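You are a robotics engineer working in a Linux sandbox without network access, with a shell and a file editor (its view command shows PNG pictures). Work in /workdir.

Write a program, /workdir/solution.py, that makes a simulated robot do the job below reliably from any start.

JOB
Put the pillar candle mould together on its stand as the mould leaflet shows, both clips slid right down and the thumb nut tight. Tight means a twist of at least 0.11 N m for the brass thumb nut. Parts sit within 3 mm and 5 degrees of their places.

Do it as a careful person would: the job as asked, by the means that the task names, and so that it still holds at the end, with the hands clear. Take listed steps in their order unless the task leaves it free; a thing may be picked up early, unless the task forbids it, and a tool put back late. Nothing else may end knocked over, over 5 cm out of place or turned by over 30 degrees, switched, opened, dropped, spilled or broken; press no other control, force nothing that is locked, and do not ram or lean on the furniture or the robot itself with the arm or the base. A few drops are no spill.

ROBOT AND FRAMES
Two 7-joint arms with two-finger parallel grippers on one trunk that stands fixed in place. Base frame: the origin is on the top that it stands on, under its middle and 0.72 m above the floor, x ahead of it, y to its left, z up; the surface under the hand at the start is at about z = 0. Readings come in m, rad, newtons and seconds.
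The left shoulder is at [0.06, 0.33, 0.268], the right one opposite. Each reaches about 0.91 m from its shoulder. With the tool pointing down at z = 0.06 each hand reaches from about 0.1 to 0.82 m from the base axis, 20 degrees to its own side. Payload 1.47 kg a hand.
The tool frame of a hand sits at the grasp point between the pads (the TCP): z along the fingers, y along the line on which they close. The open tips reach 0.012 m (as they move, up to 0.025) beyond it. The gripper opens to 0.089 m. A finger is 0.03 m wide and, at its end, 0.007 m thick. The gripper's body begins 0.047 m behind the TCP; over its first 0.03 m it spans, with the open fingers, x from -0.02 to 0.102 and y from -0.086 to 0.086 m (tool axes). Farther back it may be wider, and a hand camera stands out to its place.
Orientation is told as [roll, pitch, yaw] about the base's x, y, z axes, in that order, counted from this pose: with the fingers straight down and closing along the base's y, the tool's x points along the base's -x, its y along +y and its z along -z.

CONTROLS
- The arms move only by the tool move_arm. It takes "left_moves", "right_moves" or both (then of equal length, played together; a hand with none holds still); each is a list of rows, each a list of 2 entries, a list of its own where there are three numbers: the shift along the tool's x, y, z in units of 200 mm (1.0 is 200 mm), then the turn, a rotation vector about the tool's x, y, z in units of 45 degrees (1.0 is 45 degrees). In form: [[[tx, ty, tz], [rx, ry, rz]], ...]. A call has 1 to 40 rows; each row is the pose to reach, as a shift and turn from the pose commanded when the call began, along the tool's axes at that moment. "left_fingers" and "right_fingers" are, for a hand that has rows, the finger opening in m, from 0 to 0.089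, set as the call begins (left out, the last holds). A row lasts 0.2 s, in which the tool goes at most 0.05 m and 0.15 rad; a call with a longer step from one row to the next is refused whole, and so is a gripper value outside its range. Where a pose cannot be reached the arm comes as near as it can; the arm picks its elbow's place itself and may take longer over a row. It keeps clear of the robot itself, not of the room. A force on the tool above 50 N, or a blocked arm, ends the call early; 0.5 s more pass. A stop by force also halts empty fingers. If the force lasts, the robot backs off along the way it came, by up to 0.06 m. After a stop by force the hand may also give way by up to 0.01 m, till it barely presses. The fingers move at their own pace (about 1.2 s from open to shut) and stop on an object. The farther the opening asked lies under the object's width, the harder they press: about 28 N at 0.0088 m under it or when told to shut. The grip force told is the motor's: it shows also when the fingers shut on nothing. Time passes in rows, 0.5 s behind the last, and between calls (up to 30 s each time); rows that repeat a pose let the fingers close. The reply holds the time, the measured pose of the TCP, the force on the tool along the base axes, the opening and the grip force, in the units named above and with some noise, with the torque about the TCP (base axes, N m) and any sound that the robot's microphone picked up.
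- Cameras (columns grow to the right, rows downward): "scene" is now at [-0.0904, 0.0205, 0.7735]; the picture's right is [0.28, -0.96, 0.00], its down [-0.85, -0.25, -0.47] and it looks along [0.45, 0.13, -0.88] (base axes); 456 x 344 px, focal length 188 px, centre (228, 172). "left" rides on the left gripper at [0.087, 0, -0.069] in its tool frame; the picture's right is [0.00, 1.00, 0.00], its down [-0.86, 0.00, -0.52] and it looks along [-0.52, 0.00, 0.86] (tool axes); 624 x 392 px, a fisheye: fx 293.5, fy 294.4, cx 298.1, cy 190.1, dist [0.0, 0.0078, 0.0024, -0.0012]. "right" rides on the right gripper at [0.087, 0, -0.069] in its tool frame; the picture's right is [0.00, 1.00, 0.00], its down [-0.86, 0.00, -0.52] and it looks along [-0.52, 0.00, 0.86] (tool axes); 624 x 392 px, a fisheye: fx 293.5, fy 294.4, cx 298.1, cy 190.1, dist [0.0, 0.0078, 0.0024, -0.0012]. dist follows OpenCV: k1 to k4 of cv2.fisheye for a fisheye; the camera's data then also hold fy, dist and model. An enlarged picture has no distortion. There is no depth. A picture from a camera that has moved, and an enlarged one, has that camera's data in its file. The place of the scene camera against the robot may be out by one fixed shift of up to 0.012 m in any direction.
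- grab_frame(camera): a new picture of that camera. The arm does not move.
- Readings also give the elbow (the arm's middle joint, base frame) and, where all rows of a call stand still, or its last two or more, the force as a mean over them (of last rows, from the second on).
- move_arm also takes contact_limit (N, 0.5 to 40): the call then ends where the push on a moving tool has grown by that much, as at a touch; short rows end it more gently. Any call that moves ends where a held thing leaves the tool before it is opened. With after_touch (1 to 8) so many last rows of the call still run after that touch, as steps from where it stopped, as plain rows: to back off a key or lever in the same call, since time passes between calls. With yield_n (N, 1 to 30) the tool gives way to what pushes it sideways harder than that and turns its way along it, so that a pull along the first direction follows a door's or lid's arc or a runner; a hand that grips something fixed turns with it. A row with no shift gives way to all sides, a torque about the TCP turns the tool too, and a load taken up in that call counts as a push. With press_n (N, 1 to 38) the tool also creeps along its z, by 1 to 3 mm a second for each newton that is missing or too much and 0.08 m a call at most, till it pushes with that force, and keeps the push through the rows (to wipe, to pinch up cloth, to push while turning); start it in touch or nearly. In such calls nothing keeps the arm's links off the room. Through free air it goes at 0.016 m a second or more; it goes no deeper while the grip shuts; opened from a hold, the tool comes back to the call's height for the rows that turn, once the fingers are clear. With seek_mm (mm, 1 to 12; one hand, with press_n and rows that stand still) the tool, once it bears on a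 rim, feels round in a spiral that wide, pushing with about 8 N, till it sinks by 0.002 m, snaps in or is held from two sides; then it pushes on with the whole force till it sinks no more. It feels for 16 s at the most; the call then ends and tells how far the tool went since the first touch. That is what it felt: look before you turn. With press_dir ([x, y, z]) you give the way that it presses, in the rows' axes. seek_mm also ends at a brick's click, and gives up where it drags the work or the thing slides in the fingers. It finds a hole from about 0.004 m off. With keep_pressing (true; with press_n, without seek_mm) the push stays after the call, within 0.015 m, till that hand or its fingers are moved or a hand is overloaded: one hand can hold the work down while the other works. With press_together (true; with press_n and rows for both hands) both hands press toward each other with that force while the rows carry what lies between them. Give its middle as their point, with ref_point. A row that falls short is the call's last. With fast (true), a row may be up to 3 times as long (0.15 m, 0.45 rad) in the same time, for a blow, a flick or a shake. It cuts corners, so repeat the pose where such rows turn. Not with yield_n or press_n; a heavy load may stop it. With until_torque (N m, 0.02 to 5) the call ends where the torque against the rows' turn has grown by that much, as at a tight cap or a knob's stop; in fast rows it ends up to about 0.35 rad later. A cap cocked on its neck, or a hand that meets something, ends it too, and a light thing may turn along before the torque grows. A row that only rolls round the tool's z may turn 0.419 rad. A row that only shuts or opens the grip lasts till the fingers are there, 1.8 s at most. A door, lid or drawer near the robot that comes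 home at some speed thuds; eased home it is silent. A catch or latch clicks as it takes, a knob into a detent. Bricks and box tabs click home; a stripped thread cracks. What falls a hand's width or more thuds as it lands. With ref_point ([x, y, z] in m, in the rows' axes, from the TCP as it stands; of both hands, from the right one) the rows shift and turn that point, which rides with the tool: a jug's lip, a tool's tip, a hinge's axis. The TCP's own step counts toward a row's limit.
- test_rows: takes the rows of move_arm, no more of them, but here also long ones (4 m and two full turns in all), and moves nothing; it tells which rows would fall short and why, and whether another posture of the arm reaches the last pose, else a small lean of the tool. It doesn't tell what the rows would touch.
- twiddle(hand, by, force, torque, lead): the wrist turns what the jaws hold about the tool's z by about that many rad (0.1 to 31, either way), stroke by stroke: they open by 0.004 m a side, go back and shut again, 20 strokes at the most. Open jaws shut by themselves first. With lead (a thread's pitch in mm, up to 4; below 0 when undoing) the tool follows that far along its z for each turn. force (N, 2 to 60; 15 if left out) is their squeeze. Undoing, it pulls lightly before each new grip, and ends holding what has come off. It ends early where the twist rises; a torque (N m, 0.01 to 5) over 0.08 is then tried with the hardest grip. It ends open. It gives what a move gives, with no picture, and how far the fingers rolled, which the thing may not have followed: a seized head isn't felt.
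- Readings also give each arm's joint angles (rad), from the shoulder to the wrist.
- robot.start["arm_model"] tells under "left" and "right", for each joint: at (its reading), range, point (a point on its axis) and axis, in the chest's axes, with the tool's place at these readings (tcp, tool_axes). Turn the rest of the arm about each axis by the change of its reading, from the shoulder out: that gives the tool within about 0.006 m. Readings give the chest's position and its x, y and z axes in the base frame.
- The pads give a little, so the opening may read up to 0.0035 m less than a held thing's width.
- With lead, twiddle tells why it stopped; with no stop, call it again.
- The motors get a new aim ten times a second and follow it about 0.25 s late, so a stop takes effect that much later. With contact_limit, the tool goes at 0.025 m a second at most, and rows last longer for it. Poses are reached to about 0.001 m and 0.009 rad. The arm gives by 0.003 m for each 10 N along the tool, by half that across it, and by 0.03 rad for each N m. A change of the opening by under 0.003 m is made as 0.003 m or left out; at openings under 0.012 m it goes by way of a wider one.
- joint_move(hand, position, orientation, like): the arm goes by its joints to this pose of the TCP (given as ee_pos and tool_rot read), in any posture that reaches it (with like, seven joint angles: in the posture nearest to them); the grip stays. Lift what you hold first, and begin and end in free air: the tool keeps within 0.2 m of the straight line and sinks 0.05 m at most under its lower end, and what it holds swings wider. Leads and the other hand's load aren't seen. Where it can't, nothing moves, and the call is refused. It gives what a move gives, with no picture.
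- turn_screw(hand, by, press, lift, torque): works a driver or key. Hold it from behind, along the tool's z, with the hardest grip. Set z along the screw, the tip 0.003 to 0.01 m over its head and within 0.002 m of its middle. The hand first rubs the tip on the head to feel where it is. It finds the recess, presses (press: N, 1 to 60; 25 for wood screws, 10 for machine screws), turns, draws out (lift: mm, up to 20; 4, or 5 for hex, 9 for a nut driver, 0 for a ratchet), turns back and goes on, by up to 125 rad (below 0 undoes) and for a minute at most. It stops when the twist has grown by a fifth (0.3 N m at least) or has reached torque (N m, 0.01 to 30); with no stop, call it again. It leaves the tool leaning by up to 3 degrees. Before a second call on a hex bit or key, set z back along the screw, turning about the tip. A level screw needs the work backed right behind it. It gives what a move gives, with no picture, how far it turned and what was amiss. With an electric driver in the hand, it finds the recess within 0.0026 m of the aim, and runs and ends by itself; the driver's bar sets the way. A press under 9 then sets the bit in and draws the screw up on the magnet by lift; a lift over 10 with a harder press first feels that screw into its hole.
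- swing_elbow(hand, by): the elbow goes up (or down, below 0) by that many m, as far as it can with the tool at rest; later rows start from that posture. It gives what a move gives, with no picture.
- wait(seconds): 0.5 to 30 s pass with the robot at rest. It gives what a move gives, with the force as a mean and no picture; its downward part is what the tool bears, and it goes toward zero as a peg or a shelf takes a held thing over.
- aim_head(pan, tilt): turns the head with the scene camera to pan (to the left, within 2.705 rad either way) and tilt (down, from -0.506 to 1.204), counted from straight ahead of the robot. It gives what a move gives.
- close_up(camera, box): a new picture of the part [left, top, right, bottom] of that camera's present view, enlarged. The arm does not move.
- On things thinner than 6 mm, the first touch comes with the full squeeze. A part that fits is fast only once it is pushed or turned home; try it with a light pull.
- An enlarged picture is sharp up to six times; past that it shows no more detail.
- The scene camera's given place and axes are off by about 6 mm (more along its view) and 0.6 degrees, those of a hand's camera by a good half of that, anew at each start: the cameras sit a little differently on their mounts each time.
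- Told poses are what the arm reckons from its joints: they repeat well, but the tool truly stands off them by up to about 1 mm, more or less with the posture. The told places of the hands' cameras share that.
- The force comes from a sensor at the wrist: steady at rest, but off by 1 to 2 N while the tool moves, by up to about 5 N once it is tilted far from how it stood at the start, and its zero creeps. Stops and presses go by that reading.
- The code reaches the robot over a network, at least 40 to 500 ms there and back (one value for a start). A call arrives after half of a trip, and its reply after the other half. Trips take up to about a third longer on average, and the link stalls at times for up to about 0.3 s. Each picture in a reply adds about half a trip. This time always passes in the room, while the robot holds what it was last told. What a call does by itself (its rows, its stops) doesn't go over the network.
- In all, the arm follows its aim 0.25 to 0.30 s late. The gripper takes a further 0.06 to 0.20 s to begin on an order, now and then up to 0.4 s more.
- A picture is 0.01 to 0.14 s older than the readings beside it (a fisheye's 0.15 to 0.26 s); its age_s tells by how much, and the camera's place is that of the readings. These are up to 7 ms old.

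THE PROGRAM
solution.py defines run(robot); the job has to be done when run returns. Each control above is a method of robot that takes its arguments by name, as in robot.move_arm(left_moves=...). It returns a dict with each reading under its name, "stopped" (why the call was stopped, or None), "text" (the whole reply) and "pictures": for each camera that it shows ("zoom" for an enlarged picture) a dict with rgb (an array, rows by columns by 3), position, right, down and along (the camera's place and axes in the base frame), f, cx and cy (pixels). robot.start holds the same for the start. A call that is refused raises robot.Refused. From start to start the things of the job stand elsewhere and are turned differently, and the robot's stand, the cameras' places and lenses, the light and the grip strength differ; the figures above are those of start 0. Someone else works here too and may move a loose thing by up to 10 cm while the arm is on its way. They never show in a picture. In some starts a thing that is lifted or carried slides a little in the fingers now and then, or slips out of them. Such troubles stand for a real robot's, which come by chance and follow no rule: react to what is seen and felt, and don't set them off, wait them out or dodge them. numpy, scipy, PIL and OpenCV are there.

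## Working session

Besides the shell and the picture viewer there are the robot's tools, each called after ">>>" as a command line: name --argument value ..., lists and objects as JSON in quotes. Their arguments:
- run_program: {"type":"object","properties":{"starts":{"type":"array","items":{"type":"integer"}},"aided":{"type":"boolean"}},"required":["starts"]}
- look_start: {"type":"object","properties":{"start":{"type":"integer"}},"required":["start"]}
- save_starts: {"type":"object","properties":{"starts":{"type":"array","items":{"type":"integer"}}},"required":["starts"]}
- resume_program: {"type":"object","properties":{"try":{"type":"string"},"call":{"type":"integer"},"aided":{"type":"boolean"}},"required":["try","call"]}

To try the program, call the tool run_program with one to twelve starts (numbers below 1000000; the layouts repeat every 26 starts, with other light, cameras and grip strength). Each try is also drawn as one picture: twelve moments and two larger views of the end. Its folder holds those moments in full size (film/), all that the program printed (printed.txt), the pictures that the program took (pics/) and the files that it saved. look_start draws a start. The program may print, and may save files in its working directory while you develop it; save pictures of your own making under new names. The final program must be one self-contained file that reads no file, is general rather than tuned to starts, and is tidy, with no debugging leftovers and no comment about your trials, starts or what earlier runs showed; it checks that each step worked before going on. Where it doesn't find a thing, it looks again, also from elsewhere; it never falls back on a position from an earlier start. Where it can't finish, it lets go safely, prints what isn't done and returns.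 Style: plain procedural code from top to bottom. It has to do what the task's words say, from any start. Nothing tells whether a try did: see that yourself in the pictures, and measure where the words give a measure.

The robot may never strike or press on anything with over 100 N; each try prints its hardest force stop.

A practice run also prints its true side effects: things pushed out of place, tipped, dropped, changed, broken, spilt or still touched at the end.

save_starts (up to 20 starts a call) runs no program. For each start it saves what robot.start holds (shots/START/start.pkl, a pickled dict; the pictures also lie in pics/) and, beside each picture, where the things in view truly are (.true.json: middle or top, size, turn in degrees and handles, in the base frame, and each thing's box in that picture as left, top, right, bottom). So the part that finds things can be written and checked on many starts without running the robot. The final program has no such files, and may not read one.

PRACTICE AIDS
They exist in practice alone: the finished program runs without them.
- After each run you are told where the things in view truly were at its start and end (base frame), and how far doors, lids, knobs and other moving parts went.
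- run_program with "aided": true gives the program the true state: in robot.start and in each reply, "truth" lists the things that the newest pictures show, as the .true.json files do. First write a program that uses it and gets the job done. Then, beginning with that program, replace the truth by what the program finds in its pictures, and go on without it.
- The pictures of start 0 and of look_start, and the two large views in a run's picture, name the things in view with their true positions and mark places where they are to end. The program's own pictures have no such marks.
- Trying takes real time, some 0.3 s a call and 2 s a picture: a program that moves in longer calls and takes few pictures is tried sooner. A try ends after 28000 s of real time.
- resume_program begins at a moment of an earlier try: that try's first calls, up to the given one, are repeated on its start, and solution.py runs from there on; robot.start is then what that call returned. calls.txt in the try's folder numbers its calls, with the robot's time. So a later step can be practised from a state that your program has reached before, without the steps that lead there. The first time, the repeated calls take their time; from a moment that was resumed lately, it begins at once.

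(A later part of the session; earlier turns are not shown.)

```bash
cd /workdir && cat dev/src/45_ground* dev/src/50_planning*
```

```text
# ---------------------------------------------------------------- a height map of the bench

MAP_CORNER, MAP_CELLS, MAP_STEP = np.array([-0.15, -1.02]), (320, 680), 3
LEVELS = np.array([0.003, 0.074, 0.14, 0.21])


def new_ground():
    """For each cell of the map, the lowest level that was seen through, and votes for bench or board."""
    spots = MAP_CORNER + (np.indices(MAP_CELLS).transpose(1, 2, 0) + 0.5) * MAP_STEP * MM
    return dict(spots=spots, top=np.full(MAP_CELLS, 0.28, np.float32), bench=np.zeros(MAP_CELLS), board=np.zeros(MAP_CELLS))


def chart(ground, view, masks, known):
    """Space is free wherever the camera sees through it to the bench, a board or a known thing."""
    distances = norm(ground["spots"] - view["pose"][:2, 3])
    for level in LEVELS[::-1]:
        through = masks["bench"] | masks["board"] | known | (masks["wood"] & (level > LEVELS[0]))
        through = cv2.morphologyEx(np.float32(through), cv2.MORPH_CLOSE, np.ones((5, 5)))
        near = (distances < 1.4 * (view["pose"][2, 3] - level)) & (ground["top"] > level - MM)
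        pixels = project(view, np.c_[ground["spots"][near], np.full(near.sum(), level)])
        near[near] = shown = in_picture(view, pixels)
        if near.any():
            ground["top"][near] = np.where(sample(through, pixels[shown]) > 0.5, level, ground["top"][near])
    for floor in ("bench", "board"):
        ground[floor][near] += sample(np.float32(masks[floor] & ~known), pixels[shown]) / (0.01 + distances[near] ** 2)


def relief(cell, skip=()):
    """Heights on a 1 mm grid of all that stands on the bench, but for the things to skip."""
    ground = cell["ground"]
    nearest = distance_transform_edt(ground["bench"] + ground["board"] == 0, return_indices=True)[1]
    floor = 6 * MM * (ground["board"] > ground["bench"])[tuple(nearest)]
    top = cv2.morphologyEx(ground["top"], cv2.MORPH_OPEN, np.ones((5, 5)))
    # Small islands in the bench's colours are pictures on the leaflet, which leans away from its front edge.
    labels = cv2.connectedComponents(np.uint8(top < LEVELS[0] + MM))[1]
    clear = (labels > 0) & (np.bincount(labels.ravel())[labels] > 2000)
    ahead = ground["spots"][..., 0]
    depth = cv2.dilate(ahead - np.maximum.accumulate(np.where(clear, ahead, -1), axis=0), np.ones((1, 27)))
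    top = np.minimum(cv2.morphologyEx(top, cv2.MORPH_CLOSE, np.ones((15, 15))), 0.01 + 1.5 * depth)
    heights = np.float32(np.where(clear, floor, np.maximum(top, LEVELS[1]))).repeat(MAP_STEP, 0).repeat(MAP_STEP, 1)
    for thing in cell["things"]:
        if not any(thing is other for other in skip):
            points = points_of(thing, "surface")
            np.maximum.at(heights, map_index(heights, points), points[:, 2])
    return heights


def map_index(heights, points):
    cells = np.clip((points[..., :2] - MAP_CORNER) / MM, 0, np.array(heights.shape) - 1).astype(int)
    return cells[..., 0], cells[..., 1]


def widened(heights, millimetres):
    return cv2.dilate(heights, np.ones((2 * millimetres + 1,) * 2))


def headroom(heights, poses, points):
    """For each pose, how far the lowest of the points that ride with it stays above the height map."""
    placed = points @ np.swapaxes(poses[..., :3, :3], -1, -2) + poses[..., None, :3, 3]
    return (placed[..., 2] - heights[map_index(heights, placed)]).min(-1)


def box_points(boxes, spacing):
    points = []
    for low, high in boxes:
        lines = [np.linspace(a, b, int(np.ceil((b - a) / spacing)) + 1) for a, b in zip(low, high)]
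        grid = np.array(np.meshgrid(*lines)).reshape(3, -1).T
        points.append(grid[(np.isclose(grid, low) | np.isclose(grid, high)).any(1)])
    return np.vstack(points)


@cache
def hand_points(width, gap):
    """Points on the fingers and on the rest of the hand, over the fingers' way from the gap to the width."""
    both = np.array([hand_boxes(width), hand_boxes(gap)])
    boxes = np.stack([both[:, :, 0].min(0), both[:, :, 1].max(0)], axis=1)
    return box_points(boxes[:4], 4 * MM), box_points(boxes[4:], 11 * MM)


def free_spots(cell, heights, near, wanted):
    """Places on the bare bench, each with a cost that grows with the way there and with a lack of room."""
    bare = (heights[1::MAP_STEP, 1::MAP_STEP] < MM) & (cv2.dilate(cell["ground"]["bench"], np.ones((3, 3))) > 0)
    room = (distance_transform_edt(bare) * MAP_STEP * MM)[::8, ::8].ravel()
    spots = cell["ground"]["spots"][::8, ::8].reshape(-1, 2)
    reach = np.min([abs(norm(spots - shoulder(cell, hand)[:2]) - 0.38) for hand in cell["hands"]], axis=0)
    costs = 2 * norm(spots - near[:2]) + 15 * np.maximum(0, wanted - room) + 10 * np.maximum(0, reach - 0.06)
    costs[room < 0.06] = np.inf
    chosen = []
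    while len(chosen) < 4 and np.isfinite(costs.min()):
        chosen.append((costs.min(), np.r_[spots[costs.argmin()], 0]))
        costs[norm(spots - spots[costs.argmin()]) < 0.1] = np.inf
    return chosen
# ---------------------------------------------------------------- choosing grips and ways

# Where a part can be pinched, in mm: the middle of the two faces, the axis across them, the width,
# and half the faces' size, level and upright.
PINCHES = {
    "seal": [((0, 0, 4.5), Y, 48.8, (0, 4.5))],
    "half": [((0, 2.9, z), X, 80, (2.6, 8)) for z in (71, 55, 40, 25, 9)]
            + [((x, 2.9, z), Y, 5.3, (2, 7)) for x in (-38, 38) for z in (67, 13)] + [((0, 25, 40), Z, 80, (9, 2))],
    "clip": [((0, 0, z), axis, width, (size, 10))
             for z in (60, 35, 10) for axis, width, size in ((Y, 19, 5.8), (X, 11.7, 9))],
    "collar": [((0, 0, 16), Y, 59, (0, 9))],
    "bar": [((x, 0, 5), axis, width, (14, size))
            for x in (0, -22, 22) for axis, width, size in ((Y, 16, 5), (Z, 10, 8))] + [((0, 0, 5), X, 76, (8, 5))],
    "nut": [((0, 0, 6), Y, 26, (0, 5))],
}


def open_gap(width):
    return min(WIDE, width + 10 * MM)


@cache
def grips_for(kind):
    """Tool poses in the part's frame, with the width held, a cost, and a number shared by like grips."""
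    grips, family = [], 0
    for middle, axis, width, size in PINCHES[kind]:
        face = np.array([(x, 0, z) for x in np.linspace(-1, 1, 5) for z in np.linspace(-1, 1, 9)]) * [size[0], 0, size[1]]
        lever = norm(np.array(middle) - SHAPES[kind]["middle"] / MM)
        for tilt in range(-180, 180, 5):
            placings = []
            for aside, depth in product((0, -5, 5, -9, 9, -13, 13, -15.5, 15.5), (-1, 0.5, 1.5, 2.5, 3.5, 5, 7, 10)):
                touched = carry(frame((aside, 0, -depth), -tilt * DEG * Y), face)
                inside = np.minimum(16 - abs(touched[:, 0]), -touched[:, 2])
                if inside.max() > 1.4:
                    span = norm(np.ptp(touched[inside > 0], axis=0))
                    cost = 6 / min(inside.max(), 8) + 5 / np.clip(span, 1, 14) + 0.015 * abs(aside) + 0.01 * lever
                    placings.append((cost, frame((-aside * MM, 0, depth * MM - tip_reach(width * MM)))))
            for spin, side in product(range(0, 180, 15) if kind in ROUND else [0], (0, np.pi)):
                base = frame(np.array(middle) * MM, spin * DEG * Z) @ turned(np.cross(Y, axis) * np.pi / 2)
                base = base @ turned(np.pi * X) @ turned(side * Z) @ turned(tilt * DEG * Y)
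                family += 1
                grips += [(base @ placing, width * MM, cost, family) for cost, placing in sorted(placings, key=first)]
    return [np.array(column) for column in zip(*grips)]


def surroundings(cell, thing):
    """Height maps of all but this thing, widened for the fingers, for the hand's body and for travel.

    The robot keeps its hands some way off the bases of its arms, so these count wider than they are.
    """
    heights = relief(cell, [thing])
    barred = np.zeros_like(heights)
    for hand, (radius, height) in product(HANDS, ((86, 0.095), (73, 0.4))):
        cv2.circle(barred, np.array(map_index(heights, shoulder(cell, hand)))[::-1].tolist(), radius, height, -1)
    return dict(exact=heights, fingers=np.maximum(widened(heights, 1), barred),
                body=np.maximum(widened(heights, 6), barred),
                travel=np.maximum(widened(relief(cell, [thing] + things_of(cell, "arm base")), 22), 0.08))


def hand_fits(maps, pose, width, gap):
    """Whether the hand has room to spare at this pose."""
    fingers, body = hand_points(width, gap)
    return headroom(maps["fingers"], pose, fingers) > 0.8 * MM and headroom(maps["body"], pose, body) > 2.8 * MM


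def hand_room(maps, pose, width):
    """How far the hand, gripping or open for this width, stays above what is under it."""
    return headroom(maps["exact"], pose, np.vstack(hand_points(width, open_gap(width))))


def grip_fits(kind, grip, width):
    """Whether the hand touches the part with the faces of its pads only."""
    points = carry(inverse(grip), SHAPES[kind]["sparse"])[:, None]
    boxes = np.vstack([hand_boxes(width), hand_boxes(open_gap(width))]) + np.array([[-1, 1, -2], [1, -1, 2]]) * MM
    return not any(np.all((some > boxes[:, 0]) & (some < boxes[:, 1]), axis=2).any() for some in (points[::17], points))


def route(cell, hand, maps, start, roll, goal, load=()):
    """Waypoints that go up, pass over everything with the load and come down on the goal; and the last roll."""
    poses, roll = swing(cell, hand, start, roll, goal)
    points = np.vstack([box_points(np.vstack([hand_boxes(0.02), hand_boxes(WIDE)]), 0.025), *load])
    levels = np.array(poses)[:, 2, 3]
    needed = levels + np.maximum(0, 0.018 - headroom(maps["travel"], np.array(poses), points))
    needed = np.max([needed, np.r_[needed[1:], 0], np.r_[0, needed[:-1]]], axis=0)
    needed = np.minimum(np.maximum.accumulate(needed), np.maximum.accumulate(needed[::-1])[::-1])
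    return [raised(pose, lift) for pose, lift in zip(poses, needed - levels)] + [goal], roll


def can_visit(cell, hand, maps, goals, gap, load=()):
    """Whether the arm can go to these poses in turn; it carries the load from the first one on.

    The robot judges by the present opening, so empty fingers are first set to the gap.
    """
    start, roll, rows = cell["aim"][hand], wrist_roll(cell, hand), []
    for goal in goals:
        waypoints, roll = route(cell, hand, maps, start, roll, goal, load if rows or cell["held"] else ())
        descent = between(waypoints[-2], goal)
        if not np.isfinite(strain(cell, hand, np.array(waypoints[2:] + descent))).all():
            return False
        start, rows = goal, rows + waypoints[:-2:2] + waypoints[-2:-1] + descent
    if not cell["held"]:
        set_fingers(cell, hand, gap)
    return in_reach(cell, hand, rows)


def travel(cell, hand, maps, goal):
    """Go to the goal over everything that is in the way, with whatever the hand holds."""
    held = cell["held"]
    load = [carry(inverse(held["grip"]), SHAPES[held["thing"]["kind"]]["corners"])] if held else ()
    waypoints = route(cell, hand, maps, cell["aim"][hand], wrist_roll(cell, hand), goal, load)[0]
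    cell["last hand"] = hand
    arrived = move(cell, hand, waypoints, 0.025 if held else 0.04)
    expect(not held or holding(cell), "a part slipped out of the fingers on the way")
    expect(arrived, "the arm was stopped on its way")


def carry_options(cell, thing, maps, goals, steepest=np.pi):
    """Ways to take the thing to one of these goals, which come with a cost and differ only in place and yaw."""
    grips, widths, costs, families = grips_for(thing["kind"])
    goal_costs, places = (np.array(column) for column in zip(*goals))
    ends = np.array([thing["pose"] @ grips, places[0] @ grips])
    fixed_ends = ends[:1 + (len(goals) == 1)]
    usable = (-ends[..., 2, 2].max(0) > np.cos(65 * DEG)) & (-grips[:, 2, 2] >= np.cos(steepest))
    costs = costs + sum(1.5 * alike(ends[0], pose, 0.3) for pose in cell["failures"])
    for width in np.unique(widths[usable]):
        some = np.flatnonzero(usable & (widths == width))
        fingers = hand_points(width, open_gap(width))[0]
        tips = fingers[fingers[:, 2] > fingers[:, 2].max() - MM]
        corners = box_points(hand_boxes(open_gap(width))[10:], 1)
        usable[some] = headroom(maps["fingers"], ends[:, some], np.vstack([tips, corners])).min(0) > 0.8 * MM
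        costs[some] += 0.4 * (headroom(maps["body"], ends[0, some], tips) < 1.8 * MM)

    @cache
    def fits(k):
        roomy = all(hand_fits(maps, end, widths[k], open_gap(widths[k])) for end in fixed_ends[:, k])
        return roomy and (thing["kind"] in ROUND or grip_fits(thing["kind"], grips[k], widths[k]))

    options = []
    for hand in cell["hands"]:
        some = np.flatnonzero(usable & np.isfinite(strain(cell, hand, fixed_ends)).all(0))
        chosen = {}
        for k in some[np.argsort(costs[some], kind="stable")]:
            if families[k] not in chosen and fits(k):
                chosen[families[k]] = k
        for k in chosen.values():
            totals = costs[k] + strain(cell, hand, ends[0, k]) + 2 * arm_terms(cell, hand, ends[0, k])[1]
            totals = totals + goal_costs + strain(cell, hand, places @ grips[k])
            options += [(totals[n], dict(hand=hand, thing=thing, grip=grips[k], width=widths[k], goal=places[n]))
                        for n in np.argsort(totals)[:12:3] if np.isfinite(totals[n])]
    return options


def best_option(cell, maps, options):
    """The cheapest of the options that touches nothing and that the arm can follow."""
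    refused = []
    for _, plan in sorted(options, key=first):
        hand, thing, width, gap = plan["hand"], plan["thing"], plan["width"], open_gap(plan["width"])
        ends = np.array([thing["pose"] @ plan["grip"], plan["goal"] @ plan["grip"]])
        strikes = np.max(sum(alike(ends, others, 0.1) for other, others in refused if other == hand))
        if strikes < 2 and len(refused) < 60 and hand_fits(maps, ends[1], width, gap):
            if can_visit(cell, hand, maps, ends, gap, [carry(inverse(plan["grip"]), SHAPES[thing["kind"]]["corners"])]):
                return dict(plan, maps=maps)
            refused.append((hand, ends))
    return None


def open_seats(cell, kind):
    seats = [stand_pose(cell) @ seat for seat in SEATS[kind]]
    taken = [thing["pose"] for thing in things_of(cell, kind) if not thing["loose"]]
    return [seat for seat in seats if not any(len(seats) == 1 or apart(seat, pose)[1] < 1 for pose in taken)]


def release_pose(kind, seat):
    """Where the fingers let a part go: the seal just on the rod, the nut on the thread, a half leaning back."""
    if kind == "half":
        return seat @ frame(0.026 * Y, -3 * DEG * X) @ frame(-0.0258 * Y)
    return raised(seat, {"seal": 0.1145, "nut": 0.004}.get(kind, 0))


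def fitting_plan(cell, thing):
    """A way to take the part from where it lies straight onto the stand, or None.

    The seat nearer to the arm is the harder one and comes first. A clip may be let go early and pushed home.
    """
    if thing["pose"][2, 2] < 0.7:
        return None
    kind, maps, options = thing["kind"], surroundings(cell, thing), []
    spins = range(0, 360, 15 if kind in ROUND else 180 if kind == "bar" else 360)
    for seat, early in product(open_seats(cell, kind), (0, 0.017) if kind == "clip" else (0,)):
        middle = carry(seat, SHAPES[kind]["middle"])
        distance = min(0.2, norm((middle - shoulder(cell, nearest_hand(cell, middle)))[:2]))
        end = raised(release_pose(kind, seat), early)
        goals = [(40 * distance + 200 * early, end @ turned(spin * DEG * Z)) for spin in spins]
        options += [(cost, dict(plan, seat=seat)) for cost, plan in carry_options(cell, thing, maps, goals, 42 * DEG)
                    if kind != "half" or plan["width"] > 0.05]
    return best_option(cell, maps, options)


def resting_goals(cell, thing, maps, rest):
    """Poses on free spots of the bench, with costs.

    Upright, a part best faces the arm as it will on the stand; lying, its top best points away from the arm.
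    """
    goals, lying = [], abs(rest[2, 2]) < 0.5
    for cost, spot in free_spots(cell, maps["exact"], points_of(thing, "middle"), 0.16 if lying else 0.13):
        hand = nearest_hand(cell, spot)
        bearing = heading(spot - shoulder(cell, hand))
        swung = bearing - heading(stand_pose(cell)[:3, 3] - shoulder(cell, hand))
        best = [heading(seat[:3, 0]) + swung for seat in open_seats(cell, thing["kind"])]
        best = np.array([bearing - heading(rest[:3, 2])] if lying else best)
        weight = 3 if lying else 0.4 * (thing["kind"] in ("half", "clip"))
        goals += [(cost + weight * abs(wrapped(best - yaw)).min(), frame(spot, yaw * Z) @ rest)
                  for yaw in np.arange(0, 360, 15) * DEG]
    return [(cost, goal) for cost, goal in goals
            if not any(all(apart(goal, pose) < [0.06, 50 * DEG]) for pose in [thing["pose"], *thing["been"]])]


def shifting_plan(cell, thing):
    """A way to set the part down on a free spot, nearer to upright if that can be done, or None.

    A squat part that is turned over may be left leaning, to tip the rest of the way by itself.
    """
    kind, maps, options = thing["kind"], surroundings(cell, thing), []
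    leans = (0,) if kind in ("half", "clip") else (0, -0.25, 0.25)
    for quarters, lean in product(np.unique(RESTS[kind] + [-X, 2 * X], axis=0), leans):
        upright = resting(kind, quarters)[2, 2]
        slant = np.arccos(abs(upright) if kind in FLIPS and kind not in TELLTALES else upright)
        if slant < angle_between(Z, thing["pose"][:3, 2]) + (-40 if lean else 40) * DEG:
            goals = [(cost + 6 * slant + 3 * abs(lean), goal)
                     for cost, goal in resting_goals(cell, thing, maps, resting(kind, quarters + lean * X))]
            options += carry_options(cell, thing, maps, goals) if goals else []
    return best_option(cell, maps, options)


def lies_on(upper, lower):
    high, low = points_of(upper), points_of(lower)
    gaps = cKDTree(low[:, :2]).query(high[:, :2])[0]
    return (gaps < 1.2 * MM).sum() > 5 and np.percentile(high[gaps < 1.2 * MM, 2], 10) > np.median(low[:, 2])


def neighbours(cell, thing, distance):
    """The other loose parts within this distance, nearest first."""
    others = [(norm((points_of(other, "middle") - points_of(thing, "middle"))[:2]), other)
              for other in cell["things"] if other["loose"] and other is not thing]
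    return [other for gap, other in sorted(others, key=first) if gap < distance]


def next_plan(cell, parts):
    """Fit one of these parts; failing that, shift one, or else what lies on it or crowds it."""
    free = [part for part in parts if not any(lies_on(other, part) for other in neighbours(cell, part, 0.09))]
    crowd = [other for part in parts for other in neighbours(cell, part, 0.12)]
    for planner, thing in [(fitting_plan, part) for part in free] + [(shifting_plan, part) for part in free + crowd]:
        plan = planner(cell, thing)
        if plan:
            return plan
    return None


def reach_with_empty_hand(cell, maps, poses, gap):
    """Of these poses over the stand, the easiest for either hand; it is returned with that hand."""
    options = [(strain(cell, hand, pose) + 0.5 * abs(arm_terms(cell, hand, pose)[5]), hand, pose)
               for hand in cell["hands"] for pose in poses]
    for cost, hand, pose in sorted(options, key=first):
        if np.isfinite(cost) and hand_fits(maps, pose, gap, gap) and can_visit(cell, hand, maps, [pose], gap):
            return hand, pose
    raise RuntimeError("no hand can reach the stand")
```

```bash
cd /workdir && cat dev/src/60_handling* dev/src/70_job*; cat dev/debug.py; cat dev/t_rand.py
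```

```text
# ---------------------------------------------------------------- handling the parts

def holding(cell):
    held = cell["held"]
    return bool(held) and abs(opening(cell, held["hand"]) - held["width"]) < min(6 * MM, 0.7 * held["width"])


def lift_clear(cell, hand, height):
    """Draw the hand straight up, slowly at first; also outward if the arm's own base bars the way."""
    aim = cell["aim"][hand]
    top, outward = raised(aim, height), frame(0.015 * unit((aim[:3, 3] - shoulder(cell, hand)) * [1, 1, 0]))
    if move(cell, hand, between(aim, raised(aim, min(height, 0.02)), 0.005) + [top], length=0.015):
        return True
    return not cell["reading"]["stopped"] and move(cell, hand, [outward @ cell["aim"][hand], outward @ top], length=0.01)


def inspect(cell, thing, enough, most):
    """Look at a part from its ends and sides until enough() holds, so many times at the most."""
    middle, maps = points_of(thing, "middle"), surroundings(cell, None)
    hand = nearest_hand(cell, middle)
    yaw = heading(thing["pose"][:3, 2] if thing["pose"][2, 2] < 0.7 else thing["pose"][:3, :3] @ (X + Y))
    cell["focus"] = thing
    for turn, tilt in ((0, 0), (180, 0), (35, 15), (215, 15), (-35, 15), (145, 15), (70, -20), (-110, -20)):
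        goal = frame(middle, (yaw + turn * DEG) * Z) @ turned(np.pi * X) @ turned(tilt * DEG * Y) @ frame((0.04, 0, -0.1))
        goal = raised(goal, max(0, 0.02 - headroom(maps["travel"], goal, np.vstack(hand_points(WIDE, WIDE)))))
        if not enough() and thing["looks"] < most and can_visit(cell, hand, maps, [goal], WIDE):
            thing["looks"] += 1
            travel(cell, hand, maps, goal)
            expect(measure(cell, hand, thing) is not False, f"the {thing['kind']} is no longer where it was")
    park(cell, hand)


def level_out(thing, maps):
    """A thing on even ground lies flat, so a slight tilt in its measured pose is taken out."""
    pose, middle = thing["pose"], points_of(thing, "middle")
    up = pose[:3, :3] @ np.rint(pose[2, :3])
    if angle_between(up, Z) < 5 * DEG and np.ptp(maps["body"][map_index(maps["body"], points_of(thing))]) < MM:
        thing["pose"] = frame(middle, np.cross(up, Z)) @ frame(-middle) @ pose


def feel_for_ground(cell, hand, width):
    """Touch the ground lightly, then rise so that the tips will just clear it as they close to this width."""
    move(cell, hand, [raised(cell["aim"][hand], -9 * MM)], length=0.0006, contact_limit=3)
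    rise = tip_reach(width) - tip_reach(opening(cell, hand)) + 0.3 * MM
    move(cell, hand, [raised(tool_pose(cell, hand), rise)])


def pick_up(cell, plan):
    """Look again from just above, then grip the part and lift it. False if it lies too far off for the plan."""
    hand, thing, grip, width, maps = (plan[key] for key in ("hand", "thing", "grip", "width", "maps"))
    planned, name = thing["pose"], thing["kind"]
    lowest = carry(planned @ grip, np.vstack(hand_points(width, open_gap(width))))[:, 2].min()
    cell["focus"] = thing
    travel(cell, hand, maps, raised(planned @ grip, max(0.05, 0.1 - lowest)))
    for other in neighbours(cell, thing, 0.2):
        expect(measure(cell, hand, other) is not False, f"a {other['kind']} is no longer where it was")
    expect(measure(cell, hand, thing, 3 * MM, 3 * DEG), f"the {name} is no longer where it was")
    level_out(thing, maps)
    room = hand_room(maps, thing["pose"] @ grip, width)
    if any(apart(planned, thing["pose"]) > [6 * MM, 6 * DEG]) or room < -0.5 * MM:
        return False
    goal = raised(thing["pose"] @ grip, max(0, 0.7 * MM - room))
    cell["failures"].append(goal)
    move(cell, hand, [raised(goal, cell["aim"][hand][2, 3] - goal[2, 3])])
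    move(cell, hand, [goal], length=0.005, contact_limit=6)
    expect(apart(goal, tool_pose(cell, hand))[0] < 2.5 * MM, f"the fingers did not get down to the {name}")
    there = measure(cell, hand, thing)
    expect(there is not False and apart(goal, thing["pose"] @ grip)[0] < 4 * MM, f"the {name} is not between the fingers")
    if name == "half" and lowest < 0.012:
        feel_for_ground(cell, hand, width)
    set_fingers(cell, hand, max(0, width - 10 * MM))
    cell["held"] = dict(plan, grip=inverse(thing["pose"]) @ tool_pose(cell, hand), origin=thing["pose"])
    expect(holding(cell), f"the fingers missed the {name}")
    expect(lift_clear(cell, hand, 0.03) and holding(cell), f"the {name} did not come up with the hand")
    measure_held(cell)
    cell["failures"].pop()
    return True


def measure_held(cell):
    """Measure how the part sits in the fingers now. The rubber seal is a little squashed there."""
    held = cell["held"]
    hand, thing = held["hand"], held["thing"]
    expect(holding(cell), f"the {thing['kind']} slipped out of the fingers")
    model = SHAPES[thing["kind"]]
    if thing["kind"] == "seal":
        squash = np.eye(3) - (1 - opening(cell, hand) / held["width"]) * np.outer(held["grip"][:3, 1], held["grip"][:3, 1])
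        model = dict(model, points=model["points"] @ squash, triangles=model["triangles"] @ squash)
    thing["pose"] = tool_pose(cell, hand) @ inverse(held["grip"])
    seen = measure(cell, hand, thing, 2 * MM, 3 * DEG, model) or measure(cell, hand, thing, 5 * MM, 10 * DEG, model)
    expect(seen, f"the {thing['kind']} can't be made out in the fingers")
    held["grip"] = inverse(thing["pose"]) @ tool_pose(cell, hand)


def let_go(cell, rise):
    """Open the fingers and draw the hand up."""
    held, cell["held"] = cell["held"], None
    hand = held["hand"]
    held["thing"].update(pose=tool_pose(cell, hand) @ inverse(held["grip"]), looks=0)
    set_fingers(cell, hand, open_gap(held["width"]))
    lift_clear(cell, hand, rise)


def set_down(cell, goal):
    """Stand the held part on the bench at this pose. If it doesn't stay so, it has to be looked for anew."""
    held = cell["held"]
    hand, thing = held["hand"], held["thing"]
    thing["been"].append(goal)
    travel(cell, hand, held["maps"], raised(goal @ held["grip"], 0.03))
    measure_held(cell)
    move(cell, hand, [raised(goal @ held["grip"], 0.03)])
    if move(cell, hand, [raised(goal @ held["grip"], 4 * MM)], length=0.004, contact_limit=5):
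        move(cell, hand, [raised(goal @ held["grip"], -3 * MM)], length=0.001, contact_limit=3)
    let_go(cell, 0.08)
    if not measure(cell, hand, thing, 3 * MM, 4 * DEG):
        forget(cell, thing)


def put_aside(cell):
    """Set the held part down on a free spot, lying as it did; or else where it was taken from."""
    held = cell["held"]
    hand, origin = held["hand"], dict(held["thing"], pose=held["origin"])
    foot = np.r_[points_of(origin, "middle")[:2], points_of(origin, "corners")[:, 2].min()]
    goals = [frame(spot, yaw * DEG * Z) @ frame(-foot) @ origin["pose"]
             for _, spot in free_spots(cell, held["maps"]["exact"], foot, 0.13) for yaw in (0, 60, -60)]
    goals = (goal for goal in goals if hand_room(held["maps"], goal @ held["grip"], held["width"]) > -5 * MM
             and can_visit(cell, hand, held["maps"], [goal @ held["grip"]], None))
    set_down(cell, next(goals, origin["pose"]))


def sight_stand(cell, hand):
    """How the stand lies against its known pose, as this hand sees it from here."""
    stand = things_of(cell, "stand")[0]
    known = stand["pose"]
    view = screened(cell, close_view(cell, hand, points_of(stand, "points")), stand)
    matched, seen = fit(SHAPES["stand"], known, view, 1.5 * MM)
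    shift = carry(seen, 0.05 * Z) - carry(known, 0.05 * Z)
    return frame(shift * (matched > 0.45 and norm(shift) < 2 * MM))


def line_up(cell, hand, goal):
    """Go to the goal; gives the shift that makes up for most of what the arm lags there."""
    move(cell, hand, [goal], length=0.005, contact_limit=6)
    return frame(0.6 * (goal[:3, 3] - tool_pose(cell, hand)[:3, 3]) * [1, 1, 0])


def lower_into(cell, goal, mouth):
    """Lower the held part to its goal; it meets its guide at the mouth's height above that. True if it got there."""
    held = cell["held"]
    hand, kind, end = held["hand"], held["thing"]["kind"], goal @ held["grip"]
    outward = {"half": unit(goal[:3, 1] * [1, 1, 0]), "clip": goal[:3, 0]}.get(kind, 0 * X)

    def beside(millimetres, height):
        return frame(millimetres * MM * outward + height * Z) @ end

    move(cell, hand, [beside(5 if kind == "half" else 1.5, cell["aim"][hand][2, 3] - end[2, 3])])
    if kind == "half" and not move(cell, hand, [beside(5, 0.03)], contact_limit=5):
        return False
    end = line_up(cell, hand, beside(0.8 if kind == "half" else 1.5, mouth + 3 * MM)) @ end
    entry = [beside(0, max(0, mouth - 0.01))]
    if kind == "clip":
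        # Its back passes outside the flanges, then slides along them so that its lips get behind the beads.
        entry = [beside(1.5, mouth - 2 * MM), beside(-1, mouth - 2 * MM), beside(-1, mouth - 8 * MM)] + entry
    if kind == "seal":
        # It grips the rod harder than the fingers may grip it, so it only gets a light push here.
        move(cell, hand, [end], length=0.0015, contact_limit=5)
        press_down(cell, hand, np.clip(cell["reading"][hand + "_grip_force"] / 3, 5, 10))
    elif move(cell, hand, entry, length=0.0015, contact_limit=12 if kind == "clip" else 7):
        move(cell, hand, [end], length=0.004, contact_limit=25)
        if kind != "nut":
            press_down(cell, hand, 15 if kind == "clip" else 6, 5)
    short = tool_pose(cell, hand)[2, 3] - end[2, 3]
    relax(cell, hand)
    return short < {"seal": 2 * MM, "nut": 3 * MM}.get(kind, 1.5 * MM)


def fit_on(cell, plan):
    """Take the held part over its seat, measure both, lower it in and let go."""
    hand, thing, kind = plan["hand"], plan["thing"], plan["thing"]["kind"]
    height = (inverse(stand_pose(cell)) @ plan["goal"])[2, 3]
    mouth = {"half": 0.026, "clip": 0.094, "collar": 0.094}.get(kind, ROD_TIP) - height
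    hover = (0.094 if kind == "clip" else ROD_TIP) + 0.012 - height
    travel(cell, hand, plan["maps"], raised(plan["goal"] @ cell["held"]["grip"], hover))
    for x, y in ((0, 0), (0, 0), (0.7, 0), (-0.7, 0), (0, 0.8), (1.3, -0.4), (-1.3, -0.4)):
        measure_held(cell)
        goal = sight_stand(cell, hand) @ plan["goal"] @ frame((x * MM, y * MM, 0))
        expect(all(apart(plan["grip"], cell["held"]["grip"]) < [12 * MM, 20 * DEG]), f"the {kind} has slid too far")
        if lower_into(cell, goal, mouth) or not holding(cell):
            let_go(cell, 0.06)
            if kind == "half":
                thing["pose"] = plan["seat"]
            if kind != "clip" or seated(cell, thing):
                expect(measure(cell, hand, thing, 3 * MM, 4 * DEG), f"the {kind} did not stay on the stand")
            return
        lift_clear(cell, hand, hover - (tool_pose(cell, hand) @ inverse(cell["held"]["grip"]) - goal)[2, 3])
    raise RuntimeError(f"the {kind} does not go in")


def nearest_seat(cell, thing):
    kind, pose = thing["kind"], thing["pose"]
    seats = [stand_pose(cell) @ seat @ turned(k * np.pi * Z) for seat in SEATS[kind] for k in range(1 + (kind == "bar"))]
    seat = min(seats, key=lambda seat: apart(seat, pose) @ [1, 0.01])
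    return spun_like(seat, pose) if kind in ROUND else seat


def seat_error(cell, thing):
    """How far a part is from its nearest seat: level distance, height above it and angle."""
    seat = nearest_seat(cell, thing)
    offset = points_of(thing, "middle") - carry(seat, SHAPES[thing["kind"]]["middle"])
    return np.array([norm(offset[:2]), offset[2], apart(seat, thing["pose"])[1]])


def seated(cell, thing):
    aside, above, angle = seat_error(cell, thing)
    return aside < 2.4 * MM and -3.5 * MM < above < 2.3 * MM and angle < 4 * DEG


def over_seat(cell, thing):
    """Whether the part is on the rod or on its guides, however far down."""
    return all(seat_error(cell, thing)[::2] < [4 * MM, 16 * DEG]) and thing["pose"][2, 3] < ROD_TIP


def push_down(cell, thing):
    """Push the seal down with the finger tips astride the rod, or a clip with their corner on one of its jaws.

    A seal that sits on the rod's tip is first pushed on squarely; for the rest of its way the hand leans clear.
    """
    kind, end, maps = thing["kind"], nearest_seat(cell, thing), surroundings(cell, thing)
    gap, top, aside, yaws, tilts = 0.016, 0.012, 0, range(0, 360, 15), (45, -39)
    if kind == "clip":
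        gap, top, aside, yaws, tilts = 0, 0.07, 0.008, (90, 270), (35, -35)
    elif thing["pose"][2, 3] > 0.119:
        end, tilts = raised(end, 0.094), (0,)
    poses = [raised(end, top) @ turned(yaw * DEG * Z) @ turned(np.pi * X) @ frame(aside * np.sign(tilt) * X, tilt * DEG * Y)
             @ frame((np.sign(tilt) * 0.016, 0, -tip_reach(gap))) for yaw, tilt in product(yaws, tilts)]
    hand, goal = reach_with_empty_hand(cell, maps, poses, gap)
    way = thing["pose"][2, 3] - end[2, 3] + 8 * MM
    above = raised(goal, max(way, ROD_TIP + 7 * MM - end[2, 3] if kind == "seal" else 0.06))
    travel(cell, hand, surroundings(cell, None), above)
    goal = line_up(cell, hand, raised(goal, way)) @ goal
    move(cell, hand, [raised(goal, MM)], length=0.003, contact_limit=40 if kind == "seal" else 20)
    for _ in range(3):
        if tool_pose(cell, hand)[2, 3] > goal[2, 3] + (0 if any(tilts) else 6 * MM):
            newtons = np.clip(force(cell, hand)[2] + 10, 20, 38 if kind == "seal" else 20)
            press_down(cell, hand, newtons, 10 if any(tilts) else 4)
    thing["pose"] = raised(end, max(0, tool_pose(cell, hand)[2, 3] - goal[2, 3]))
    move(cell, hand, [raised(above, 0.03)], length=0.01)
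    expect(measure(cell, hand, thing, 3 * MM, 3 * DEG), f"the {kind} is not where it was pushed")
    park(cell, hand)


def screw_down(cell, nut):
    """Take the nut from straight above, run it down the thread and tighten it."""
    seat, gap, maps = stand_pose(cell) @ SEATS["nut"][0], 0.036, surroundings(cell, nut)
    grip = turned(np.pi * X) @ frame(-(tip_reach(0.026) + 4 * MM) * Z)
    hand, goal = reach_with_empty_hand(cell, maps, [seat @ turned(yaw * DEG * Z) @ grip for yaw in range(0, 360, 15)], gap)
    for _ in range(8):
        travel(cell, hand, maps, raised(goal, 0.035))
        expect(measure(cell, hand, nut) and over_seat(cell, nut), "the nut is not on the rod")
        onto = frame(points_of(nut, "middle") - carry(seat, SHAPES["nut"]["middle"])) @ goal
        onto = line_up(cell, hand, raised(onto, 0.012)) @ onto
        expect(move(cell, hand, [onto], length=0.004, contact_limit=6), "the fingers met something beside the nut")
        reply = note(cell, cell["robot"].twiddle(hand=hand, by=25, lead=0.8, torque=NUT_TORQUE))
        lift_clear(cell, hand, 0.03)
        if "torque" in (reply["stopped"] or ""):
            expect(measure(cell, hand, nut) and seated(cell, nut), "the nut is tight before it is down")
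            park(cell, hand)
            return
    raise RuntimeError("the nut does not get tight")
# ---------------------------------------------------------------- the job

NUT_TORQUE = 0.16
SURE = 20


def find(cell, kind):
    """Look for the parts of this kind, from more places if need be; others that are missing are noted too."""
    for places in (LOOKOUTS, MORE_LOOKOUTS):
        look_around(cell, [kind] if kind == "stand" else SEATS, [kind], places)
        for thing in cell["things"]:
            thing["doubted"] = False


def get_ready(cell):
    """Find the stand, calibrate the cameras of the hands that reach it, and survey the bench."""
    for hand in HANDS:
        park(cell, hand)
    cell.update(things=things_of(cell, "arm base"), hands=HANDS)
    find(cell, "stand")
    expect(things_of(cell, "stand"), "the stand was not found")
    cell["hands"] = [hand for hand in HANDS if arm_terms(cell, hand, stand_pose(cell))[1] < 0.6]
    for hand in cell["hands"]:
        calibrate(cell, hand)
    cell["ground"] = new_ground()
    look_around(cell, SEATS, [], LOOKOUTS)
    cell["ready"] = True


def advance(cell, kind):
    """Do the next thing that brings a part of this kind nearer to its seat."""
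    find(cell, kind)
    parts = [thing for thing in things_of(cell, kind) if thing["loose"]]
    expect(parts, f"no {kind} was found")
    for part in parts:
        cell["focus"] = part
        if over_seat(cell, part):
            if kind == "nut":
                screw_down(cell, part)
            elif kind in ("seal", "clip") and seat_error(cell, part)[1] > 1.5 * MM:
                push_down(cell, part)
                if seat_error(cell, part)[1] > 5 * MM:
                    return
            if not seated(cell, part):
                inspect(cell, part, lambda: seated(cell, part), 2)
            if seated(cell, part):
                part["loose"] = False
                return
        elif kind in TELLTALES and part["pose"][2, 2] < 0.7 and part["sureness"] < SURE:
            inspect(cell, part, lambda: part["sureness"] >= SURE, 8)
    plan = next_plan(cell, parts)
    if not plan:
        for part in parts:
            forget(cell, part)
        look_around(cell, SEATS, [], MORE_LOOKOUTS)
        raise RuntimeError(f"there is no way to grip the {kind}")
    if pick_up(cell, plan):
        if "seat" in plan:
            fit_on(cell, plan)
        else:
            set_down(cell, plan["goal"])
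    park(cell, plan["hand"])


def recover(cell, gently):
    """Get rid of what is still held, take both hands away, and doubt where the loose parts are."""
    for thing in cell["things"]:
        thing["doubted"] = thing["loose"]
    held = cell["held"]
    if holding(cell) and gently:
        put_aside(cell)
    elif held:
        if opening(cell, held["hand"]) > max(0, held["width"] - 10 * MM) + 2 * MM:
            aim = cell["aim"][held["hand"]]
            lowest = carry(aim @ inverse(held["grip"]), SHAPES[held["thing"]["kind"]]["corners"])[:, 2].min()
            move(cell, held["hand"], [raised(aim, -lowest)], length=0.004, contact_limit=4)
        let_go(cell, 0.05)
        forget(cell, held["thing"])
    for hand in HANDS:
        if cell["aim"][hand][2, 3] < 0.17:
            lift_clear(cell, hand, 0.18 - cell["aim"][hand][2, 3])
        park(cell, hand)


def attempt(cell, action, *arguments):
    """Do this, and say what went wrong if it fails. True if it went well."""
    try:
        action(cell, *arguments)
    except Exception as trouble:
        print(f"Setback: {trouble}.")
        return False
    return True


def persist(cell, tries, done, action, *arguments):
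    """Repeat the action until done() holds, tidying up after each setback."""
    for _ in range(tries):
        if not done() and not attempt(cell, action, *arguments):
            attempt(cell, recover, True) or attempt(cell, recover, False)
    return done()


def run(robot):
    cell = new_cell(robot)
    if not persist(cell, 4, lambda: cell["ready"], get_ready):
        print("Not done: nothing is assembled, as the stand could not be found and measured.")
        return
    for kind in SEATS:
        if not persist(cell, 10 + 6 * len(SEATS[kind]), lambda: not open_seats(cell, kind), advance, kind):
            print(f"Not done: the {kind} is not in its place, nor what follows it in the leaflet.")
            return
    print("The mould is assembled and the nut is tight.")


# ================================================================ DEV HOOKS
import time as _time, pickle as _pickle
_LOG=open('log.txt','w'); _C={}; _N=[0]; _T0=_time.time()
np.set_printoptions(suppress=True,linewidth=200)
_KIND={'red rubber seal':'seal','mould half':'half','blue mould clip':'clip','yellow pouring collar':'collar','centring bar':'bar','brass thumb nut':'nut','mould stand':'stand'}
_print=print
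def log(*a): _print(f"[{_C.get('calls',0)}]",*a,file=_LOG,flush=True)
import sys as _sys, traceback as _tb
def print(*a):
    _print(*a); log('PRINT',*a); e=_sys.exc_info()[1]
    if e is not None:
        _C['setbacks']=_C.get('setbacks',0)+1
        if not isinstance(e,RuntimeError): log('TRACE',' | '.join(f'{f.name}:{f.lineno}' for f in _tb.extract_tb(e.__traceback__) if f.name not in('_','<lambda>')),repr(e)[:200])
        if _C['setbacks']>MAX_SETBACKS: log('GIVE UP'); raise KeyboardInterrupt
def show(p): return f"{np.round(p[:3,3]*1e3,1).tolist()} {np.round(Rotation.from_matrix(p[:3,:3]).as_euler('xyz',degrees=True),1).tolist()}"
def _dump(v,m,pose,txt):
    im=v['rgb'][:,:,::-1].copy()
    if pose is not None:
        p,r=outline(m,pose,v)
        if len(p):
            idx,px,n=edge_index(v,carry(pose,p),r@pose[:3,:3].T)
            for q,g in zip(px,v['gaps'][idx]): cv2.circle(im,tuple(int(x*16) for x in q),18,(0,255,0) if g<2.1 else (0,0,255),-1,cv2.LINE_AA,4)
    cv2.putText(im,txt,(4,30),0,0.6,(255,255,0),2); _N[0]+=1; cv2.imwrite('m%03d.jpg'%_N[0],im); return 'm%03d'%_N[0]
def _wrap(name):
    def deco(f):
        g=globals()[name]; globals()[name]=lambda *a,**k: f(g,*a,**k)
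    return deco
def _slim(v): return {k:x for k,x in v.items() if k not in('gaps','nearest','edge_points','edge_normals','edge_strength')}
@_wrap('best_fit')
def _(g,model,pose,view,*a):
    r=g(model,pose,view,*a); _C['fit']=(view,model,pose,r); return r
@_wrap('measure')
def _(g,cell,hand,thing,*a):
    _C['fit']=None; r=g(cell,hand,thing,*a)
    if _C['fit']:
        v,m,p,(s,q)=_C['fit']; d=apart(p,spun_like(q,p) if thing['kind'] in ROUND else q); n=_dump(v,m,q,f"{thing['kind']} {s:.2f}")
        log('   ',n,thing['kind'],'held' if cell['held'] and cell['held']['thing'] is thing else '',f"{s:.2f} d={d[0]*1e3:.1f}mm {d[1]/DEG:.1f}deg",show(thing['pose']),f"sure {thing['sureness']:.0f}" if thing['kind'] in TELLTALES else '','' if r else 'FAILED')
        if s<0.7: _pickle.dump((_slim(v),thing['kind'],p,a[:2]),open(n+'.pkl','wb'))
    else: log('    unseen',thing['kind'])
    return r
@_wrap('sight_stand')
def _(g,cell,hand):
    r=g(cell,hand); log('    sight',np.round(r[:3,3]*1e3,1).tolist()); return r
@_wrap('search')
def _(g,kind,view,*a):
    t=_time.time(); r=g(kind,view,*a); n=_dump(view,SHAPES[kind],r[1],f"search {kind} {r[0]:.2f}"); log('   ',n,'search',kind,f"{r[0]:.2f} v={share_shown(SHAPES[kind],r[1],view) if r[1] is not None else 0:.1f}",show(r[1]) if r[1] is not None else '',f"{_time.time()-t:.1f}s")
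    _pickle.dump((_slim(view),kind,a),open(n+'.pkl','wb'))
    return r
@_wrap('send')
def _(g,cell,hand,poses,fingers=None,**o):
    r=g(cell,hand,poses,fingers,**o); e=(tool_pose(cell,hand)[:3,3]-poses[-1][:3,3])*1e3
    extra=[l[:170] for l in r['text'].split('\n') if not l.startswith(('left_','right_','chest','time_s','head')) and 'joints allow' not in l]
    if extra or norm(force(cell,hand))>3 or norm(e)>2 or r[hand+'_elbow'][2]<0.2: log('      move',hand,np.round(np.array(r[hand+'_ee_pos'])*1e3,1).tolist(),'err',np.round(e,1).tolist(),'F',r[hand+'_contact_force'],'open',r[hand+'_opening'],{k:x for k,x in o.items() if k in('contact_limit','press_n')},'elbow %.2f'%r[hand+'_elbow'][2],*extra[:2])
    return r
@_wrap('in_reach')
def _(g,cell,hand,w):
    r=g(cell,hand,w)
    if not r: log('      refused',hand,len(w),_C.get('text','')[:200].replace('\n',' '))
    return r
def _planlog(name):
    @_wrap(name)
    def _(g,cell,thing):
        t=_time.time(); p=g(cell,thing)
        log(name,thing['kind'],show(thing['pose']),f"{_time.time()-t:.1f}s",*([p['hand'],'w',round(p['width']*1e3),'grip',show(p['grip']),'goal',show(p['goal']),'tilts',[round(angle_between(-Z,(e@p['grip'])[:3,2])/DEG) for e in (thing['pose'],p['goal'])]] if p else ['NONE'])); return p
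_planlog('fitting_plan'); _planlog('shifting_plan')
def _trace(name):
    @_wrap(name)
    def _(g,cell,*a,**k):
        log(' ',name,*[x for x in a if isinstance(x,(str,tuple))]); r=g(cell,*a,**k)
        if name in('lower_into','pick_up') and not r: log(' ',name,'FALSE')
        if name=='calibrate': log('  mount',show(cell['mount'][a[0]]),'stand',show(stand_pose(cell)))
        return r
for _n in 'look_from calibrate inspect pick_up set_down fit_on lower_into push_down screw_down recover'.split(): _trace(_n)
def _save(cell,name): _pickle.dump({**{k:x for k,x in cell.items() if k not in('robot','held')},'ground':{k:np.float16(x) for k,x in cell['ground'].items() if k!='spots'},'start':{k:x for k,x in cell['robot'].start.items() if k!='pictures'}},open(name,'wb'))
@_wrap('advance')
def _(g,cell,kind):
    log('ADVANCE',kind,f"t={cell['reading']['time_s']} real={_time.time()-_T0:.0f}"); _save(cell,'cell%d.pkl'%_C['calls']); return g(cell,kind)
@_wrap('get_ready')
def _(g,cell):
    if RESUME:
        c=_pickle.loads(RESUME); cell.update({k:c[k] for k in('hands','mount','things')}); cell['ground'].update({k:np.float32(x) for k,x in c['ground'].items()}); cell['ready']=True; return
    g(cell); h=relief(cell); cv2.imwrite('relief.png',cv2.applyColorMap(np.uint8(np.sqrt(np.clip(h,0,.28)/.28)*255),cv2.COLORMAP_TURBO)[::-2,::-2])
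    log('FOUND',[t['kind'] for t in cell['things'][2:]],'MISSING',missing(cell,SEATS))
    if STOP_AFTER_SURVEY: _save(cell,'cell.pkl'); SEATS.clear()
class _Spy:
    def __init__(s,r): s.r=r; s.start=r.start; s.Refused=r.Refused; _C['calls']=0
    def __getattr__(s,n):
        def f(**k):
            try: r=getattr(s.r,n)(**k)
            except s.Refused as e: _C['text']='REFUSED '+str(e); log('      REFUSED',n,str(e)[:150]); raise
            _C['calls']+=1; _C['text']=r['text']
            if n=='twiddle': log('      twiddle',[l for l in r['text'].split('\n') if not l.startswith(('left','right','chest','time'))])
            return r
        return f
@_wrap('run')
def _(g,robot):
    if RESUME: robot.start['pictures']={h:robot.grab_frame(camera=h)['pictures'][h] for h in HANDS}
    try: g(_Spy(robot))
    except KeyboardInterrupt: pass
    log('END real=%.0f'%(_time.time()-_T0))
RESUME=None; STOP_AFTER_SURVEY=False; MAX_SETBACKS=5
exec(open('/workdir/dev/off.py').read())
import sys,warnings; warnings.simplefilter('ignore')
rng=np.random.default_rng(int(sys.argv[2]))
for k,q in (('bar',X),('bar',2*X),('half',X),('half',-X),('clip',X),('clip',Y),('clip',-Y),('seal',2*X),('collar',2*X),('collar',X),('nut',X)):
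    c=loadcell(sys.argv[1]); t=things_of(c,k)[0]; h=widened(relief(c,[t]),3)
    while True:
        t['pose']=frame((rng.uniform(.12,.42),rng.uniform(-.4,.45)+float(sys.argv[3]),0),rng.uniform(-3.2,3.2)*Z)@resting(k,q); f=h[map_index(h,points_of(t))]
        if np.ptp(f)<MM and f.max()<.007: t['pose']=raised(t['pose'],f.max()); break
    s=f"{k} {q} at {np.round(t['pose'][:2,3],2)}:"; t0=time.time()
    for i in range(6):
        p=next_plan(c,[t])
        if not p: s+=' NONE'; break
        x=p['thing']; s+=f" {'FIT' if 'seat' in p else x['kind'][:2]+str(round(angle_between(Z,p['goal'][:3,2])/DEG))}(w{round(p['width']*1e3)},{','.join(str(round(angle_between(-Z,(e@p['grip'])[:3,2])/DEG)) for e in (x['pose'],p['goal']))})"
        if 'seat' in p: break
        x['been'].append(p['goal']); x['pose']=P=p['goal']; m=points_of(x,'middle'); up=P[:3,:3]@np.rint(P[2,:3]); x['pose']=frame(m,unit(np.cross(up,Z))*angle_between(up,Z))@frame(-m)@P; x['pose']=raised(x['pose'],-points_of(x,'corners')[:,2].min())
    print(s,'%.0fs'%(time.time()-t0),flush=True)
```

```bash
cd /workdir && sed -i 's/MAX_SETBACKS=5/MAX_SETBACKS=8/' dev/debug.py && python3 dev/build.py && python3 -c "import ast;ast.parse(open('solution.py').read())" && cat dev/brief.sh && cat dev/build.py && cat dev/off.py && df -h /workdir | tail -1 && du -sh runs
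```

```text
#!/bin/bash
# brief.sh run [pattern] : key events
grep -E "${2:-plan |FAILED|FALSE|PRINT|TRACE|FOUND|REFUSED|stopped|END|inspect}" /workdir/runs/$1/log.txt | sed -E 's/ +/ /g; s/\.0([],])/\1/g; s/, /,/g' | cut -c1-${3:-210}
import sys,glob,re,zlib,base64,pickle
# build.py [final] [survey] [resume=path/cellN.pkl] [extra=file]
s='\n\n\n'.join(open(f).read().strip('\n') for f in sorted(glob.glob('/workdir/dev/src/*.py')))+'\n'
if 'final' not in sys.argv:
    s+=open('/workdir/dev/debug.py').read()
    if 'survey' in sys.argv: s+='STOP_AFTER_SURVEY=True\n'
    for a in sys.argv:
        if a.startswith('resume='):
            c=pickle.load(open(a[7:],'rb')); c={k:c[k] for k in('hands','mount','things','ground')}
            s+='import zlib,base64\nRESUME=zlib.decompress(base64.b64decode(%r))\n'%base64.b64encode(zlib.compress(pickle.dumps(c)))
for a in sys.argv:
    if a.startswith('extra='): s+=open(a[6:]).read()
open('/workdir/solution.py','w').write(s); compile(s,'s','exec')
import glob,pickle,time
exec('\n\n'.join(open(f).read() for f in sorted(glob.glob('/workdir/dev/src/*.py'))))
np.set_printoptions(suppress=True,linewidth=200,precision=2)
def show(p): return f"{np.round(p[:3,3]*1e3,1).tolist()} {np.round(Rotation.from_matrix(p[:3,:3]).as_euler('xyz',degrees=True),1).tolist()}"
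class Fake:
    class Refused(Exception): pass
    def test_rows(s,**k): return dict(text='ok')
def loadcell(p):
    c=pickle.load(open(p if p[0]=='/' else '/workdir/runs/'+p,'rb')); r=Fake(); r.start=c.pop('start'); g=new_ground(); g.update({k:np.float32(x) for k,x in c['ground'].items()})
    c.setdefault('failures',[]); c.update(robot=r,held=None,ground=g); return c
def loadview(p):
    d=pickle.load(open('/workdir/runs/'+p,'rb')); find_edges(d[0]); return d
def showplan(p):
    if not p: return print('NONE')
    print(p['hand'],'w',round(p['width']*1e3),'grip',show(p['grip']),'goal',show(p['goal']),'tilts',[round(angle_between(-Z,(e@p['grip'])[:3,2])/DEG) for e in (p['thing']['pose'],p['goal'])])
def crop(c,t,r=90,out='/tmp/r.png',h=None):
    h=relief(c) if h is None else h; i,j=map_index(h,points_of(t,'middle')); im=cv2.applyColorMap(np.uint8(np.sqrt(np.clip(h[i-r:i+r,j-r:j+r],0,.28)/.28)*255),cv2.COLORMAP_TURBO)[::-1,::-1]
    cv2.imwrite(out,cv2.resize(im,(624,624),interpolation=cv2.INTER_NEAREST))
def overlay(v,m,pose,txt='',edges=False):
    im=v['rgb'][:,:,::-1].copy()
    if edges:
        q=np.rint(v['edge_points'][1:]).astype(int).clip(0,np.array(im.shape[1::-1])-1); im[q[:,1],q[:,0]]=(255,0,255)
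    p,r=outline(m,pose,v)
    if len(p):
        idx,px,n=edge_index(v,carry(pose,p),r@pose[:3,:3].T)
        for q,g in zip(px,v['gaps'][idx]): cv2.circle(im,tuple(int(x*16) for x in q),26,(0,255,0) if g<2.1 else (0,0,255),-1,cv2.LINE_AA,4)
    cv2.putText(im,txt,(4,30),0,0.7,(255,255,0),2); return cv2.copyMakeBorder(im,0,624-im.shape[0],0,624-im.shape[1],0) if max(im.shape[:2])<=624 else cv2.resize(im,(624,624))
def sheet(ims,cols=3,sc=0.6,out='/tmp/a.png'):
    while len(ims)%cols: ims.append(ims[0]*0)
    cv2.imwrite(out,cv2.resize(np.vstack([np.hstack(ims[j:j+cols]) for j in range(0,len(ims),cols)]),None,fx=sc,fy=sc,interpolation=cv2.INTER_AREA))
def redo(names,edges=False):
    ims=[]
    for n in names:
        v,k,a=loadview(n.replace('_','_start')+'.pkl'); t=time.time(); r=search(k,v,*a); print(n,k,'%.2f'%r[0],show(r[1]),'spread %.0f %.1fs'%(a[2]*1e3,time.time()-t)); ims.append(overlay(v,SHAPES[k],r[1],n+' %.2f'%r[0],edges))
    return ims
def set_fingers(*a): pass
def why(c,t,hand,goal=None,wsel=None):
    maps=surroundings(c,t); G,W,C,F=grips_for(t['kind']); E=(t['pose'] if goal is None else goal)@G; S=strain(c,hand,E); out=[]
    for k in np.flatnonzero(np.isfinite(S)):
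        if wsel and not wsel(G[k],W[k]): continue
        f,b=hand_points(W[k],open_gap(W[k])); q=carry(E[k],np.vstack([f,b])); r=norm(q[:,:2]-shoulder(c,hand)[:2])-np.where(q[:,2]<.095,.086,.073)
        e=min(headroom(widen1(maps),E[k],f)-.8*MM,headroom(maps['w6'],E[k],b)-2.8*MM)
        out.append((min(r.min(),0)+min(e,0),round(r.min()*1e3,1),round(e*1e3,1),round(W[k]*1e3),show(G[k]),round(C[k],1),round(S[k],1)))
    for o in sorted(out,key=lambda o:(-o[0],o[5]+o[6]))[:8]: print('  base %s room %s w%s %s cost %s strain %s'%o[1:])
def widen1(m):
    if 'w1' not in m: m['w1']=widened(m['exact'],1); m['w6']=widened(m['exact'],6)
    return m['w1']
/dev/vda        252G  5.0G   77G   7% /
3.6G	runs
```

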